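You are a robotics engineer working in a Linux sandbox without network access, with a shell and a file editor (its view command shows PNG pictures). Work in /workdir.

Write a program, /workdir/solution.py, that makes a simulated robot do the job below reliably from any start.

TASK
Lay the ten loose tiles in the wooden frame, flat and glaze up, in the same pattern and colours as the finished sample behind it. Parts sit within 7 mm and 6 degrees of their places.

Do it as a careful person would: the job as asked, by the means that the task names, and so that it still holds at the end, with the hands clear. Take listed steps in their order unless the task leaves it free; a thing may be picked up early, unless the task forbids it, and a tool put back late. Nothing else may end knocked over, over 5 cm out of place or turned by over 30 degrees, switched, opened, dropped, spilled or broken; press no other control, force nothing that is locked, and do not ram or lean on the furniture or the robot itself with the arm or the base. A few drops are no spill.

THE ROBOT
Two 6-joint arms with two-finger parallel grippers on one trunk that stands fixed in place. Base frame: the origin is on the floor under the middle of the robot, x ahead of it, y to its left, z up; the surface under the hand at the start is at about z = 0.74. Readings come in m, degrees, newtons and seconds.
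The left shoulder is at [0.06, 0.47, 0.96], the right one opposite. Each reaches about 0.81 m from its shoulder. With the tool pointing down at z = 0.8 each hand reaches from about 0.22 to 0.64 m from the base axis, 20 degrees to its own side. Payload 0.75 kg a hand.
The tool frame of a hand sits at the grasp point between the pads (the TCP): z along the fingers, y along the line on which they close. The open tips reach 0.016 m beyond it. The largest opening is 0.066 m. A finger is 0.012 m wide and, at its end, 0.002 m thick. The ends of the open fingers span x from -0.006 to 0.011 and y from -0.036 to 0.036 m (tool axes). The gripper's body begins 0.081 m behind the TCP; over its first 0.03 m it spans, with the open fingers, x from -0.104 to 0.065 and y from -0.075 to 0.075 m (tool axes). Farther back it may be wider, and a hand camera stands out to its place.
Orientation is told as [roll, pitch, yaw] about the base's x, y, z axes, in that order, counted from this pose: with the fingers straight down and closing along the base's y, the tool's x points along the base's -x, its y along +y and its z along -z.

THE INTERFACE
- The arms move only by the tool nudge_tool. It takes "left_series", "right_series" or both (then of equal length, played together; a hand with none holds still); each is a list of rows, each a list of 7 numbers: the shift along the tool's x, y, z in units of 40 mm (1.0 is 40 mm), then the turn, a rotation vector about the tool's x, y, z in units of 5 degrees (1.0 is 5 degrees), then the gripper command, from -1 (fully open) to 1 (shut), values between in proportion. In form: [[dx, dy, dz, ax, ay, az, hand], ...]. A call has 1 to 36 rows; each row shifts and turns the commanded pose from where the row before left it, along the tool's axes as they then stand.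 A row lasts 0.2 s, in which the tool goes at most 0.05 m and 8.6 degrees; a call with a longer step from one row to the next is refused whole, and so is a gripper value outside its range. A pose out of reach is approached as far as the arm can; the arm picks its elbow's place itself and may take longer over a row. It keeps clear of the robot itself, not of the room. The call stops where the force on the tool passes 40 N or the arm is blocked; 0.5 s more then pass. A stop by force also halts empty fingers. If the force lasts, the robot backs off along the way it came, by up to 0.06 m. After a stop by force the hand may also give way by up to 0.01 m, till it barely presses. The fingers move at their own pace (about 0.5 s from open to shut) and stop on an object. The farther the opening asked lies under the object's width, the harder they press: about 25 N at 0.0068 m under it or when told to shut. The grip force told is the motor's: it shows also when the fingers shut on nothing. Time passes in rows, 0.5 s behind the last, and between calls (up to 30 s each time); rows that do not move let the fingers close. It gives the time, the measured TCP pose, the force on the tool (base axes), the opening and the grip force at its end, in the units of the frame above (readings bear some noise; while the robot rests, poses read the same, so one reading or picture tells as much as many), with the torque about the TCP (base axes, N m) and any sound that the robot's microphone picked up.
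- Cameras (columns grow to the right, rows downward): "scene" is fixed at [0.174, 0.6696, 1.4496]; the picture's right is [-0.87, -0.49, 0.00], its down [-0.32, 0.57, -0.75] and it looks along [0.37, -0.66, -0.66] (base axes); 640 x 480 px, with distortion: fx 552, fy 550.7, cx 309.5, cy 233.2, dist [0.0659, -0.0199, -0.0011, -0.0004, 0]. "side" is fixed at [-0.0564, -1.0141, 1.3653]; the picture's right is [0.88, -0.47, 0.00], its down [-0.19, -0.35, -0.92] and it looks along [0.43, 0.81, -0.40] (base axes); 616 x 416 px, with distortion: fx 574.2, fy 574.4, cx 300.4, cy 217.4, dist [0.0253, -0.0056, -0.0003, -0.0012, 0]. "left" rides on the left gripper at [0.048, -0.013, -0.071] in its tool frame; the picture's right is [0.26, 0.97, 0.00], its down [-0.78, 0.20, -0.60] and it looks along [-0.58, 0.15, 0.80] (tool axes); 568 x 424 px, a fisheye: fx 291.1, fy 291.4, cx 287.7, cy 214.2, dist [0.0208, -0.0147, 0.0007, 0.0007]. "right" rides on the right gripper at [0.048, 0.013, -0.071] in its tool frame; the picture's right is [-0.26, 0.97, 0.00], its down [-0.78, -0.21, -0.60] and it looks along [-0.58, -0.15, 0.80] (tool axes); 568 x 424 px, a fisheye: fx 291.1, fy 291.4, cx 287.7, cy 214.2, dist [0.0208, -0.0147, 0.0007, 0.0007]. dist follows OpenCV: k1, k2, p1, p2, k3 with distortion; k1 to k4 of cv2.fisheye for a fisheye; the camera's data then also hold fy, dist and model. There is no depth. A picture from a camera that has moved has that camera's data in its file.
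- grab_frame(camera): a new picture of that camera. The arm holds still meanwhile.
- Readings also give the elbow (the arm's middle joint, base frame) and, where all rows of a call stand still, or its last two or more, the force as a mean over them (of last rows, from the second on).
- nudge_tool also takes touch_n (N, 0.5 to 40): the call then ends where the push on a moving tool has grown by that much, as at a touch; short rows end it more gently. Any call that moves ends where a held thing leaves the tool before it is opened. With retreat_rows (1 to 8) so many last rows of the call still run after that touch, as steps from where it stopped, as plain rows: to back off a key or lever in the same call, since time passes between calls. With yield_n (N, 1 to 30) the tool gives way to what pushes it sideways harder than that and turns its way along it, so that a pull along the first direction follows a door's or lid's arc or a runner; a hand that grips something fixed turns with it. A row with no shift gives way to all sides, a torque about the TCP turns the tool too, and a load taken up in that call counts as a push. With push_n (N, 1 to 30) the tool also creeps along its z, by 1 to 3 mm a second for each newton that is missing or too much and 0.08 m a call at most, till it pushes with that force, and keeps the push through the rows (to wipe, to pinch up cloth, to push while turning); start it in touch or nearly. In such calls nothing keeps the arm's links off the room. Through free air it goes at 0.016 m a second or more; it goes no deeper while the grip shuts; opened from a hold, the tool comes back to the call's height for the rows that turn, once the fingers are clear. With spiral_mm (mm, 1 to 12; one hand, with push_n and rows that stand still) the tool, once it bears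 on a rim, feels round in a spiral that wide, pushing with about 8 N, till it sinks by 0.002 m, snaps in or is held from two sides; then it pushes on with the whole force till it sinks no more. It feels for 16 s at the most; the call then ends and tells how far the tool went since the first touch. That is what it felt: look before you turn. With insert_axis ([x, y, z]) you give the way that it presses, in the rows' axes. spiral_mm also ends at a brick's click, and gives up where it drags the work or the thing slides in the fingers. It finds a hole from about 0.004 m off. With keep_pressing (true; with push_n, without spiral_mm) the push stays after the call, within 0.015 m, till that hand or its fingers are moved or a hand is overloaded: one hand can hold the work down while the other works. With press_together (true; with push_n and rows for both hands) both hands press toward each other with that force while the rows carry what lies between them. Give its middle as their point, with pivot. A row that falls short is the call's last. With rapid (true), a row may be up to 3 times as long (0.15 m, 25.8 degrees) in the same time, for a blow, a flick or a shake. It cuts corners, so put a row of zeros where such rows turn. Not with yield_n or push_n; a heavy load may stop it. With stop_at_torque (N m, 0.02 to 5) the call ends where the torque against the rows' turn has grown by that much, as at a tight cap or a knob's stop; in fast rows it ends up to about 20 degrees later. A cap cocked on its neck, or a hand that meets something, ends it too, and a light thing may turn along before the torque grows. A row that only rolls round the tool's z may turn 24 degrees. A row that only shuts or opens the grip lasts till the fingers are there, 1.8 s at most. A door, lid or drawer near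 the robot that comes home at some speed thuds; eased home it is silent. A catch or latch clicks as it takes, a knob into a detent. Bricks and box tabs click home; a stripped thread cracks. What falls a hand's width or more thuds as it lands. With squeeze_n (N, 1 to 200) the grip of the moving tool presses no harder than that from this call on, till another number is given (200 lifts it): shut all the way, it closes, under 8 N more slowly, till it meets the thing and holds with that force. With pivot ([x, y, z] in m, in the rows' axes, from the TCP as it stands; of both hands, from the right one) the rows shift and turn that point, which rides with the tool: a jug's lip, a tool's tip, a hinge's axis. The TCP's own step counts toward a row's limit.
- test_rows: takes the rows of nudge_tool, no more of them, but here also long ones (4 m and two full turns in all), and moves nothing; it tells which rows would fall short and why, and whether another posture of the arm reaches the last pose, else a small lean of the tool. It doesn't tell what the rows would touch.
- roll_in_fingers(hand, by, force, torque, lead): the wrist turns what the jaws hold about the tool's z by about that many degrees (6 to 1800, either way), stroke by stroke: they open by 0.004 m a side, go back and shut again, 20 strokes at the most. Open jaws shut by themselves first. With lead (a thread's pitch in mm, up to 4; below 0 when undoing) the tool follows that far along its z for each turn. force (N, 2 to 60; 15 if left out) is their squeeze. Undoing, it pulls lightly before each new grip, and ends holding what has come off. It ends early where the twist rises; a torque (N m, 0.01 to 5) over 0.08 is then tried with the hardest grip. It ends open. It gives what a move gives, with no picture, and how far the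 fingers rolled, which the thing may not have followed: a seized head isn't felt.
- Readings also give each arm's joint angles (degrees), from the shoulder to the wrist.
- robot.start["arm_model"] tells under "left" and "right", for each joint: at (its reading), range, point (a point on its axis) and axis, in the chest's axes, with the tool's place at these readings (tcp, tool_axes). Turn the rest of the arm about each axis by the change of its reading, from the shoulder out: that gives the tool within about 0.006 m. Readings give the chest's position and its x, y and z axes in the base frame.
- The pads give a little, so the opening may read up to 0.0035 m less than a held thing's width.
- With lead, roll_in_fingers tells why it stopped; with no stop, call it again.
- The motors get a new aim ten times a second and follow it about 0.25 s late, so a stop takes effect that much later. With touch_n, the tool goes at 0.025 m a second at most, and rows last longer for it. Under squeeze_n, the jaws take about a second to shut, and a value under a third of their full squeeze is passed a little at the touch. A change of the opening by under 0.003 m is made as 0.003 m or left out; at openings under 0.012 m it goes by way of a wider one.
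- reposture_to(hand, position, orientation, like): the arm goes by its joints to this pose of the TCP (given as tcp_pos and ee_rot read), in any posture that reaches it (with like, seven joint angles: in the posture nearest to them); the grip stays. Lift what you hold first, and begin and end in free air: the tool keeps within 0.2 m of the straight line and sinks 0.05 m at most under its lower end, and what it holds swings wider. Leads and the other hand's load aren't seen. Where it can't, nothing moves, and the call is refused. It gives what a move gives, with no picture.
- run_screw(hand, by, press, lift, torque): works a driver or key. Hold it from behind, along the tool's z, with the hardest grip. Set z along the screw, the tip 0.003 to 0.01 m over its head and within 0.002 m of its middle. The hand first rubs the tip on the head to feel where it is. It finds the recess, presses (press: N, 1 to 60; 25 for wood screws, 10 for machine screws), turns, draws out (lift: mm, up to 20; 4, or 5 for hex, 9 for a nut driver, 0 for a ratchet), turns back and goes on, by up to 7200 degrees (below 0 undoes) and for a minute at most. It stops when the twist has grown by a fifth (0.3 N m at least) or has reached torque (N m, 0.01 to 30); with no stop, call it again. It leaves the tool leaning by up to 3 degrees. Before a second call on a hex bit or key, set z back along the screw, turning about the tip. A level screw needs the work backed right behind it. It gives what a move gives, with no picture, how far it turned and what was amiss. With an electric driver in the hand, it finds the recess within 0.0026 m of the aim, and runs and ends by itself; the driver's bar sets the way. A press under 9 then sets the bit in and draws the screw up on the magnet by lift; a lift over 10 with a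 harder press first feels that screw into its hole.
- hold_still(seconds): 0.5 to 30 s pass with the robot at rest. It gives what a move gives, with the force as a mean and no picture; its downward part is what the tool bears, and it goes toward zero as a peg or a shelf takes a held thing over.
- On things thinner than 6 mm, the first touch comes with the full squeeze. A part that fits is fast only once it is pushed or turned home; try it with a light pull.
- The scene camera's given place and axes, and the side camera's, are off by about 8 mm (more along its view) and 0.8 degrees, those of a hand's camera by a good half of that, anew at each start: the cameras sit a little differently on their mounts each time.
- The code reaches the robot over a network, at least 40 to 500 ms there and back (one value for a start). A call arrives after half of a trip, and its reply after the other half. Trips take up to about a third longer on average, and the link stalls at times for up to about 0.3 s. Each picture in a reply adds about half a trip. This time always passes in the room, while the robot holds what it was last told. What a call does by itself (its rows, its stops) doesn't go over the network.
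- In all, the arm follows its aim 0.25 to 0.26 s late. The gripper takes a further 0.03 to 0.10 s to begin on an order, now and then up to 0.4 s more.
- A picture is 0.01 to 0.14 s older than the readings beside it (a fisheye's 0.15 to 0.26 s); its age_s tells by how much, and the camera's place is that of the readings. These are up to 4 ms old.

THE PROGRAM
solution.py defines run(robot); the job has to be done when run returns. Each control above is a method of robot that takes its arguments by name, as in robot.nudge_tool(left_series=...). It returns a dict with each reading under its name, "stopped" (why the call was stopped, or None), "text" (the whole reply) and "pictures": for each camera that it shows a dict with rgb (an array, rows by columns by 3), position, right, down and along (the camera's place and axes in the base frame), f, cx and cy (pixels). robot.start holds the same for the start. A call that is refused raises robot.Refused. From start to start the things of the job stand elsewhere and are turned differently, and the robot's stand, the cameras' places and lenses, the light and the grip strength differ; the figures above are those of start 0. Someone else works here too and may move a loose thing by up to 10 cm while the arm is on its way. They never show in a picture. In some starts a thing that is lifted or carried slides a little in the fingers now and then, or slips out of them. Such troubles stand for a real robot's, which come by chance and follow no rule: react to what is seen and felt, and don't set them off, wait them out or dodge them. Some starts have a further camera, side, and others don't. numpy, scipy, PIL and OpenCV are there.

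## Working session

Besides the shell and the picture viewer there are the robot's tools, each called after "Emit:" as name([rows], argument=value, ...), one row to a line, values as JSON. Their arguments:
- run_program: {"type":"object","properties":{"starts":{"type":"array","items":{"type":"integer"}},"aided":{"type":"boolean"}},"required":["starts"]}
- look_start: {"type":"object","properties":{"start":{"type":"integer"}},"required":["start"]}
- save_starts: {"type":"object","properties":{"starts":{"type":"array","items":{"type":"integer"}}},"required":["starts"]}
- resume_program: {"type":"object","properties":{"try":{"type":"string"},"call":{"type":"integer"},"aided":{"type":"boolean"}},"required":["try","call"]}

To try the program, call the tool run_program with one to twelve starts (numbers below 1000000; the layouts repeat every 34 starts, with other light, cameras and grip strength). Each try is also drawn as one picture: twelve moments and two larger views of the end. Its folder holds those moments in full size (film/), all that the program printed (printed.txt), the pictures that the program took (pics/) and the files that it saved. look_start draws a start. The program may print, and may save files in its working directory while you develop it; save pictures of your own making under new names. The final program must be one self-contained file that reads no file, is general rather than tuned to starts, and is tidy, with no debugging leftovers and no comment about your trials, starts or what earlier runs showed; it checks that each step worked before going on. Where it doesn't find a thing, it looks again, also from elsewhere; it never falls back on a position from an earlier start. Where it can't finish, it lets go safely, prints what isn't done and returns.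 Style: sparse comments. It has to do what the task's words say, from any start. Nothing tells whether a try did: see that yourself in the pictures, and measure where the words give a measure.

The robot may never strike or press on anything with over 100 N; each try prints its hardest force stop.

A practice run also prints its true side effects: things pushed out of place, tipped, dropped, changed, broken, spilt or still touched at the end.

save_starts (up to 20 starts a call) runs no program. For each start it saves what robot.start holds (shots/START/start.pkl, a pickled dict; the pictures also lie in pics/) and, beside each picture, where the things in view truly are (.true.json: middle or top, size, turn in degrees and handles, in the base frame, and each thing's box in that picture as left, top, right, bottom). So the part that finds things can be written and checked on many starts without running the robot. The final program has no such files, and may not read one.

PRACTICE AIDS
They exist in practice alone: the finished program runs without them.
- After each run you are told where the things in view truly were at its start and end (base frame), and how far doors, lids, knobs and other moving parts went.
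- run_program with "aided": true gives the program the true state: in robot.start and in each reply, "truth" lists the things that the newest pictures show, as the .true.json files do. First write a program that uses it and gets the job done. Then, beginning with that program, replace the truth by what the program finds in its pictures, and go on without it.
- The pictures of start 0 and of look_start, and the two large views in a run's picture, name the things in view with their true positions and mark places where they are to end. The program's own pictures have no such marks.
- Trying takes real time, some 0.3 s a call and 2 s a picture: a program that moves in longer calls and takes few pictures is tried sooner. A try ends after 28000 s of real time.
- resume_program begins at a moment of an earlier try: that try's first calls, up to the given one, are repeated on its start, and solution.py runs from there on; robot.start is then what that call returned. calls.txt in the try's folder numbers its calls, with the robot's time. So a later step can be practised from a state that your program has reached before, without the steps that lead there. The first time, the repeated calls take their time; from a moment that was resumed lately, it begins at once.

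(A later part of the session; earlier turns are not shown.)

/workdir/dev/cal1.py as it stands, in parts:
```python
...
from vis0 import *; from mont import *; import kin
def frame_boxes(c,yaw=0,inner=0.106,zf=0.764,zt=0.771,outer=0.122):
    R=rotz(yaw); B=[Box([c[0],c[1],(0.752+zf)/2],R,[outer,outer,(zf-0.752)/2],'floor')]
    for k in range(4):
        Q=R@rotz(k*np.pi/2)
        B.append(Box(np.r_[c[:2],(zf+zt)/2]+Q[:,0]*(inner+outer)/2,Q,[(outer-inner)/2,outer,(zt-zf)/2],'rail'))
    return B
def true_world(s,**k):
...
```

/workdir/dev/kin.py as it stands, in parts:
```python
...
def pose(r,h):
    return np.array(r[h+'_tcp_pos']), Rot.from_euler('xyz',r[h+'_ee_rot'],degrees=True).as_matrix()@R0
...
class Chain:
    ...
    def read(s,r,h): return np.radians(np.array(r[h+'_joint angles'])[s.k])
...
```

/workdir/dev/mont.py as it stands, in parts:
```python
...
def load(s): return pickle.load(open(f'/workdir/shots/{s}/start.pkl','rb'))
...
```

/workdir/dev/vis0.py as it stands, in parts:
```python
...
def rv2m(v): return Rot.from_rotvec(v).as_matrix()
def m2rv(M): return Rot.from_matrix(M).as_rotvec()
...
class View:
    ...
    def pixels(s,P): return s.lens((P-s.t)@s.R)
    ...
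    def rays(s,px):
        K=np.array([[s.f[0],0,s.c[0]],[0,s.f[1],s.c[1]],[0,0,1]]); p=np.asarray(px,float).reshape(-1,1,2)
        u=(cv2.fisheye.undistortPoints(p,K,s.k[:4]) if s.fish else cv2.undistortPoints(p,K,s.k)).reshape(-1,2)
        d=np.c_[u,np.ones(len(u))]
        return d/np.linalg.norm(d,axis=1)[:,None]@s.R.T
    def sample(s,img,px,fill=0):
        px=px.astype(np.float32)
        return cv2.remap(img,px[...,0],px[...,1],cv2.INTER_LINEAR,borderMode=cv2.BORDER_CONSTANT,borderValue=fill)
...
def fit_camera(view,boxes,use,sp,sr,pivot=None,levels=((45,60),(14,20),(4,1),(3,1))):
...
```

```bash
cd /workdir; sed -i 's/inner=0.106,zf=0.764/inner=0.1044,zf=0.764/' dev/cal1.py; cat > dev/cal3.py <<'EOF'
from cal1 import *
np.set_printoptions(linewidth=200,suppress=True,precision=2)
data=[]
for run,s in(('005_start0',0),('005_start1',1),('005_start8',8)):
    st,log,steps=pickle.load(open(f'/workdir/runs/{run}/log.pkl','rb'))
    B=true_world(s)
    for h,r,f in log:
        if h=='scene': continue
        v=View(f['pictures'][h]); t0,R0=v.t.copy(),v.R.copy()
        e,H=fit_camera(v,B,range(len(B)),0.015,0.1,levels=((60,200),(14,20),(4,1),(3,1)))
        ch=kin.Chain(st,h)
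        data.append(dict(s=s,h=h,r=r,t=v.t,R=v.R,t0=t0,R0=R0,H=H,ch=ch,q=e['fit'][e['seen']].mean()))
pickle.dump(data,open('/workdir/dev/poses.pkl','wb'))
EOF
cd dev; python3 cal3.py; cat > cal4.py <<'EOF'
from cal1 import *
from scipy.optimize import least_squares
np.set_printoptions(linewidth=200,suppress=True,precision=2)
data=pickle.load(open('/workdir/dev/poses.pkl','rb'))
def grav(ch,q):
    p,R,J,P=ch.fk(q,True)
    ms=[(1,0.9,P[1]+(P[2]-P[1])*0.7),(2,0.6,P[2]+(P[4]-P[2])*0.55),(4,0.15,(P[4]+P[5])/2),(5,0.6,P[5]+R[:,2]*0.0-R[:,0]*0.015)]
    tau=np.zeros(6)
    for k,m,c in ms:
        for j in range(k+1): tau[j]+=J[3:,j]@np.cross(c-P[j],[0,0,-9.81*m])
    return tau
for s in(0,1,8):
  for h in('left','right'):
    D=[d for d in data if d['s']==s and d['h']==h]; ch=D[0]['ch']
    for d in D:
        p,R=kin.pose(d['r'],h); d['qr']=ch.read(d['r'],h); d['g']=grav(ch,d['qr'])
        d['Rm']=R.T@d['R0']; d['tm']=R.T@(d['t0']-p)
    Rm=Rot.from_matrix([d['Rm'] for d in D]).mean().as_matrix(); tm=np.array([0.048,0.013 if h=='right' else -0.013,-0.071])
    def res(x,raw=False,flex=True):
        o=[]
        for d in D:
            p,R=ch.fk(d['qr']+x[:6]+flex*x[12:18]*d['g'])
            t=p+R@(tm+x[6:9]); Q=R@rv2m(x[9:12])@Rm
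            e=np.r_[d['t']-t,m2rv(d['R']@Q.T)]
            C=np.linalg.inv(d['H'])+np.diag([0.001]*3+[0.004]*3)**2
            o.append(e if raw else np.linalg.cholesky(np.linalg.inv(C)).T@e)
        if raw: return np.array(o)
        return np.r_[np.concatenate(o),x[:6]/0.1,x[6:9]/0.005,x[9:12]/0.01,x[12:]/0.02]
    for flex in(0,1):
        x=least_squares(res,np.zeros(18),loss='soft_l1',kwargs=dict(flex=flex)).x
        e=res(x,True,flex)*([1e3]*3+[57.3]*3)
        print(s,h,'dq',np.degrees(x[:6]),'mount',x[6:9]*1e3,np.degrees(x[9:12]),'flex',np.degrees(x[12:]),'rms',np.sqrt((e**2).mean(0)))
    if s==1: print(np.c_[e,[d['q'] for d in D]].round(1))
EOF
python3 cal4.py
```

```text
0 left dq [-0.82 -0.29  0.47  2.27 -0.29  0.15] mount [ 0.57  4.05 -2.9 ] [ 0.13 -0.1  -0.04] flex [0. 0. 0. 0. 0. 0.] rms [1.49 0.92 1.11 0.08 0.27 0.13]
0 left dq [-0.83  0.02 -0.14  2.26 -0.3   0.16] mount [ 0.32  3.91 -3.1 ] [ 0.14 -0.14 -0.04] flex [-0.   -0.04  0.22  0.15 -0.14 -0.  ] rms [1.41 0.87 1.16 0.09 0.27 0.13]
0 right dq [ 1.89  0.37 -0.58 -4.98  0.21 -5.07] mount [ 2.   -1.82  1.81] [-0.13  0.01 -0.01] flex [0. 0. 0. 0. 0. 0.] rms [1.05 1.21 1.14 0.4  0.3  0.28]
0 right dq [ 1.89  0.27 -0.54 -4.97  0.28 -5.08] mount [ 2.27 -1.81  1.94] [-0.13  0.07 -0.01] flex [-0.    0.01 -0.02 -0.06 -0.3  -0.  ] rms [1.01 1.21 1.14 0.41 0.3  0.28]
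1 left dq [-0.15 -0.22  0.36  0.52 -0.6   1.61] mount [3.16 0.61 2.93] [-0.3  -0.09 -0.03] flex [0. 0. 0. 0. 0. 0.] rms [0.82 0.96 1.24 0.12 0.31 0.15]
1 left dq [-0.15 -0.39  0.19  0.52 -0.6   1.63] mount [2.99 0.59 3.09] [-0.3  -0.14 -0.03] flex [ 0.    0.02  0.07  0.22 -0.05 -0.  ] rms [0.8  0.94 1.2  0.12 0.33 0.14]
[[ 0.5  0.6 -0.8 -0.   0.1  0.1  0.7]
 [ 0.3 -1.3 -0.5  0.  -0.2  0.2  0.6]
 [ 0.6  2.   3.   0.   0.9 -0.2  0.5]
 [ 0.3 -1.   2.   0.2  0.7  0.3  0.6]
 [ 0.4 -0.9 -0.9  0.2  0.1  0.   0.6]
 [-0.5 -0.2  0.1  0.1 -0.   0.1  0.7]
 [ 0.3 -0.4 -0.5 -0.1 -0.1 -0.1  0.6]
 [ 1.   1.  -0.  -0.1  0.1 -0.1  0.7]
 [-0.4  0.4  1.3 -0.1 -0.1 -0.   0.8]
 [ 0.3  0.2  0.5  0.1 -0.  -0.1  0.8]
 [-0.6 -0.2 -0.6  0.1  0.1  0.1  0.8]
 [-0.6  1.  -0.9 -0.1 -0.2 -0.3  0.6]
 [ 0.  -0.3 -0.4  0.  -0.   0.1  0.7]
 [ 0.7  1.5  1.   0.   0.1  0.   0.7]
 [-2.4 -0.7 -2.3 -0.1 -0.6 -0.1  0.7]
 [-1.  -0.6  0.3 -0.  -0.1  0.2  0.8]
 [-0.4  1.1 -0.4 -0.3 -0.2 -0.2  0.7]]
1 right dq [ 1.67  0.82 -0.91 -5.42  1.01 -2.65] mount [-6.28 -0.54 -3.11] [ 0.37  0.17 -0.03] flex [0. 0. 0. 0. 0. 0.] rms [1.39 2.63 1.65 0.45 0.39 0.32]
1 right dq [ 1.64  0.34 -0.82 -5.44  1.25 -2.67] mount [-4.16 -0.02 -1.99] [ 0.28  0.63 -0.03] flex [ 0.    0.05 -0.1  -1.46 -0.76 -0.  ] rms [1.11 2.54 1.68 0.45 0.36 0.33]
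[[-1.2  3.  -1.5 -0.3 -0.5 -0.1  0.7]
 [-1.1  2.1 -0.8 -0.3 -0.3 -0.1  0.7]
 [-0.4  6.9  3.1 -1.8  0.6 -1.1  0.7]
 [-0.6  2.6  4.4  0.   0.8 -0.2  0.5]
 [-0.8  0.2  0.8 -0.  -0.1 -0.1  0.6]
 [-0.2  0.1  0.5 -0.   0.2  0.2  0.7]
 [ 0.6  0.5  0.5 -0.1  0.2 -0.2  0.6]
 [ 0.3  0.7  0.2 -0.2  0.1  0.1  0.7]
 [-0.3 -0.3 -1.3  0.2 -0.2  0.1  0.7]
 [ 0.2 -0.3 -0.  -0.  -0.  -0.2  0.7]
 [ 1.3 -0.8  0.6  0.1  0.1 -0.   0.7]
 [ 0.7 -0.8 -0.5  0.1 -0.1  0.4  0.8]
 [ 0.8  0.3 -0.4 -0.2  0.1  0.2  0.8]
 [ 3.5  0.1  1.1 -0.   0.2  0.1  0.7]
 [ 0.4 -6.2 -3.   0.3 -0.9  0.4  0.5]
 [ 1.1 -1.1 -0.   0.   0.1  0.   0.6]
 [ 0.1  0.3 -1.6 -0.  -0.1  0.1  0.7]]
8 left dq [-0.91  0.41 -0.6   1.87  1.47 -2.13] mount [-8.04  3.48  0.02] [-0.24 -0.01  0.  ] flex [0. 0. 0. 0. 0. 0.] rms [1.02 1.47 1.06 0.19 0.27 0.22]
8 left dq [-0.92  0.71 -0.75  1.85  1.58 -2.12] mount [-7.25  3.34 -0.03] [-0.22  0.16  0.  ] flex [ 0.   -0.04  0.01 -0.58 -0.42  0.  ] rms [1.06 1.44 1.03 0.19 0.24 0.2 ]
8 right dq [ 2.26 -0.79  1.03 -4.63 -2.72 -1.97] mount [-5.61  5.43  9.05] [ 0.6   0.18 -0.07] flex [0. 0. 0. 0. 0. 0.] rms [1.09 4.83 1.05 0.38 0.29 0.38]
8 right dq [ 2.26 -0.67  1.92 -4.55 -2.93 -2.02] mount [-7.67  4.98  8.1 ] [ 0.7  -0.21 -0.07] flex [ 0.   -0.   -0.24  1.45  0.73 -0.02] rms [1.03 4.8  1.04 0.36 0.32 0.33]
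```

```bash
cd /workdir/dev; cat > tips.py <<'EOF'
from cal1 import *
np.set_printoptions(linewidth=200,suppress=True,precision=2)
def mount(st,h):
    p,R=kin.pose(st,h); v=View(st['pictures'][h]); return R.T@(v.t-p),R.T@v.R
def tip_pixels(v,guess):
    out=[]
    for g,sg in zip(guess,(1,-1)):
        x0,y0=int(g[0])-45,int(g[1])-45
        im=cv2.resize(v.rgb[y0:y0+90,x0:x0+90].max(2),None,fx=4,fy=4,interpolation=cv2.INTER_CUBIC)
        lo=np.percentile(im,8); m=(im<lo+32).astype(np.uint8)
        m=cv2.morphologyEx(m,cv2.MORPH_OPEN,np.ones((5,5),np.uint8))
        n,lab,stt,_=cv2.connectedComponentsWithStats(m); k=1+stt[1:,4].argmax()
        yy,xx=np.nonzero(lab==k); i=np.argmax(sg*0.6*xx-yy)
        out.append([(xx[i]+.5)/4-.5+x0,(yy[i]+.5)/4-.5+y0])
    return np.array(out)
A={}
for h in('left','right'):
    M=[mount(load(s),h) for s in range(40)]
    tm=np.mean([m[0] for m in M],0); Rm=Rot.from_matrix([m[1] for m in M]).mean().as_matrix(); print(h,tm*1e3,Rm.round(4).tolist())
    out=[];ims=[]
    for s in range(40):
        st=load(s); v=View(st['pictures'][h]); v.t=tm; v.R=Rm
        px=tip_pixels(v,v.pixels(np.array([[0.006,-0.033,0.016],[0.006,0.033,0.016]])))
        d=v.rays(px); gap=st[h+'_finger_gap']
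        X=np.linalg.lstsq(np.c_[-d[0],d[1]],[0,gap,0],rcond=None)[0]
        out.append(np.r_[(tm+(X[0]*d[0]+X[1]*d[1])/2)*1e3,(X[1]*d[1]-X[0]*d[0])*1e3])
    out=np.array(out); print(np.median(out,0),out.mean(0),out.std(0))
for run in('005_start0','005_start1','005_start8'):
    st,log,steps=pickle.load(open(f'/workdir/runs/{run}/log.pkl','rb'))
    for h in('left','right'):
        tm,Rm=mount(st,h); out=[]
        for hh,r,f in log:
            if hh!=h or r[h+'_finger_gap']<0.03: continue
            v=View(f['pictures'][h]); v.t=tm; v.R=Rm; gap=r[h+'_finger_gap']
            px=tip_pixels(v,v.pixels(np.array([[0.006,-gap/2,0.016],[0.006,gap/2,0.016]])))
            d=v.rays(px); X=np.linalg.lstsq(np.c_[-d[0],d[1]],[0,gap,0],rcond=None)[0]
            out.append(np.r_[gap*1e3,(tm+(X[0]*d[0]+X[1]*d[1])/2)*1e3])
        out=np.array(out); print(run,h,np.median(out[out[:,0]>60],0),out[out[:,0]>60].std(0),out[out[:,0]<60].round(1).tolist())
    for h in('left','right'):
        ch=kin.Chain(st,h); S=[s for s in steps if s[0]==h][:19]; prev=ch.read(st,h); T=[]
        for _,p,R,r in S:
            q=ch.read(r,h); u=ch.ik(p,R,q); T.append(np.r_[np.degrees(q-prev),np.degrees(q-u)]); prev=q
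        T=np.array(T)
        print('  ',h,' | '.join('%.2f(%.2f) %.2f(%.2f)'%(T[T[:,j]>1,6+j].mean(),T[T[:,j]>1,6+j].std(),T[T[:,j]<-1,6+j].mean(),T[T[:,j]<-1,6+j].std()) for j in range(6)))
EOF
python3 tips.py
```

```text
left [ 47.96 -12.78 -70.56] [[0.2558, -0.7757, -0.5769], [0.9667, 0.2051, 0.1529], [-0.0002, -0.5968, 0.8024]]
[ 9.73 -1.04 15.   -0.3  66.   -0.13] [ 9.55 -0.69 15.02 -0.19 65.98 -0.08] [3.25 3.62 4.82 0.87 0.1  0.42]
right [ 48.18  12.56 -71.56] [[-0.256, -0.7756, -0.577], [0.9667, -0.2055, -0.1527], [-0.0002, -0.5969, 0.8024]]
[ 9.45 -0.28 14.6   0.31 66.    0.15] [ 8.6  -0.25 15.8  -0.16 65.93 -0.06] [4.43 3.21 7.12 1.87 0.28 0.77]
005_start0 left [66.    8.5  -3.65 17.11] [0.   3.53 2.38 4.86] [[33.0, 8.9, -3.8, 16.4], [49.0, 8.6, -3.8, 17.0], [49.0, 8.7, -3.8, 17.1]]
005_start0 right [66.    6.27  2.52 13.09] [0.   3.08 2.32 4.39] [[33.0, 6.7, 2.7, 12.2], [49.1, 6.6, 2.8, 12.5], [49.1, 6.5, 2.8, 13.1]]
   left -0.08(0.12) 0.16(0.07) | -0.17(0.08) 0.98(0.57) | -0.18(0.28) 0.27(0.17) | 0.64(0.46) 1.09(0.89) | -0.02(0.22) 0.34(0.22) | -0.78(0.80) -0.25(0.37)
   right -0.06(0.15) 0.12(0.09) | -0.31(0.07) 0.85(0.51) | -0.25(0.18) 0.12(0.22) | 0.53(0.58) 0.49(0.43) | -0.04(0.31) 0.42(0.31) | -0.43(0.39) -0.33(0.60)
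005_start1 left [65.9   6.21 -0.92 11.33] [0.04 4.96 3.02 5.48] [[33.0, 6.6, -1.1, 10.7], [49.8, 6.0, -0.9, 11.8], [49.8, 6.3, -0.9, 11.4]]
005_start1 right [65.9  11.9   1.05 17.27] [0.05 2.96 2.69 5.15] [[33.0, 12.2, 1.1, 16.2], [49.8, 12.1, 1.3, 16.7], [49.8, 12.1, 1.3, 17.0]]
   left 0.00(0.10) 0.09(0.17) | -0.39(0.15) 0.87(0.58) | -0.21(0.22) 0.31(0.17) | 0.69(0.57) 0.76(0.47) | -0.05(0.10) 0.17(0.31) | -0.45(0.45) -0.46(0.51)
   right -0.05(0.13) 0.18(0.10) | -0.32(0.14) 0.86(0.58) | -0.23(0.25) 0.26(0.23) | -0.13(0.44) 0.01(0.50) | -0.11(0.21) 0.20(0.25) | -0.12(0.45) 0.28(0.18)
005_start8 left [66.1  15.9  -3.97 14.63] [0.12 3.52 4.66 9.35] [[33.0, 16.5, -4.2, 13.2], [49.8, 16.0, -4.1, 14.5], [49.8, 24.3, -2.3, 3.6]]
005_start8 right [66.1  15.29 -2.25  5.83] [0.14 0.07 0.06 0.18] [[33.0, 15.7, -2.1, 4.7], [49.8, 15.5, -2.2, 5.5], [49.8, 15.3, -2.3, 6.1]]
   left -0.04(0.12) 0.12(0.15) | -0.19(0.08) 0.99(0.66) | -0.27(0.28) 0.27(0.20) | 0.62(0.58) 0.73(0.60) | -0.06(0.16) 0.21(0.21) | -0.42(0.65) -0.32(0.55)
   right -0.19(0.14) -0.23(0.09) | 0.28(0.22) 1.37(0.75) | 0.10(0.45) 0.77(0.21) | -1.39(0.51) -1.05(0.48) | -0.32(0.32) 0.16(0.29) | 0.16(0.44) 0.74(0.35)
```

```bash
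cd /workdir/dev; cat > tips2.py <<'EOF'
exec(open('tips.py').read().split("A={}")[0])
st,log,steps=pickle.load(open('/workdir/runs/005_start8/log.pkl','rb'))
ims=[]
for h,sg in(('right',-1),('left',1)):
    L=[(r,f) for hh,r,f in log if hh==h]
    r,f=L[13]; v=View(f['pictures'][h]); tm,Rm=mount(st,h); v.R=Rm
    seen={'right':[15.29,-2.25,5.83],'left':[15.9,-3.97,14.63]}[h]
    v.t=tm+(np.array([9.5,0,15.5])-seen)/1e3
    k=10000; xs=np.arange(-0.03,0.03,1/k); zs=np.arange(-0.05,0.025,1/k)
    X,Z=np.meshgrid(xs,zs); P=np.stack([X,np.full_like(X,sg*0.033),Z],-1)
    im=(255*(v.sample(v.rgb,v.pixels(P))/255)**0.4).astype(np.uint8)
    for x in np.arange(-0.03,0.03,0.01): cv2.line(im,(int((x+.03)*k),0),(int((x+.03)*k),2000),(255,0,0) if abs(x)<1e-6 else(0,160,255),1)
    for z in np.arange(-0.05,0.025,0.01): cv2.line(im,(0,int((z+.05)*k)),(2000,int((z+.05)*k)),(255,0,0) if abs(z)<1e-6 else(0,160,255),1)
    ims.append(im)
cv2.imwrite('/workdir/view/a.png',np.hstack(ims)[:,:,::-1])
EOF
python3 tips2.py
```

```text
(no output)
```

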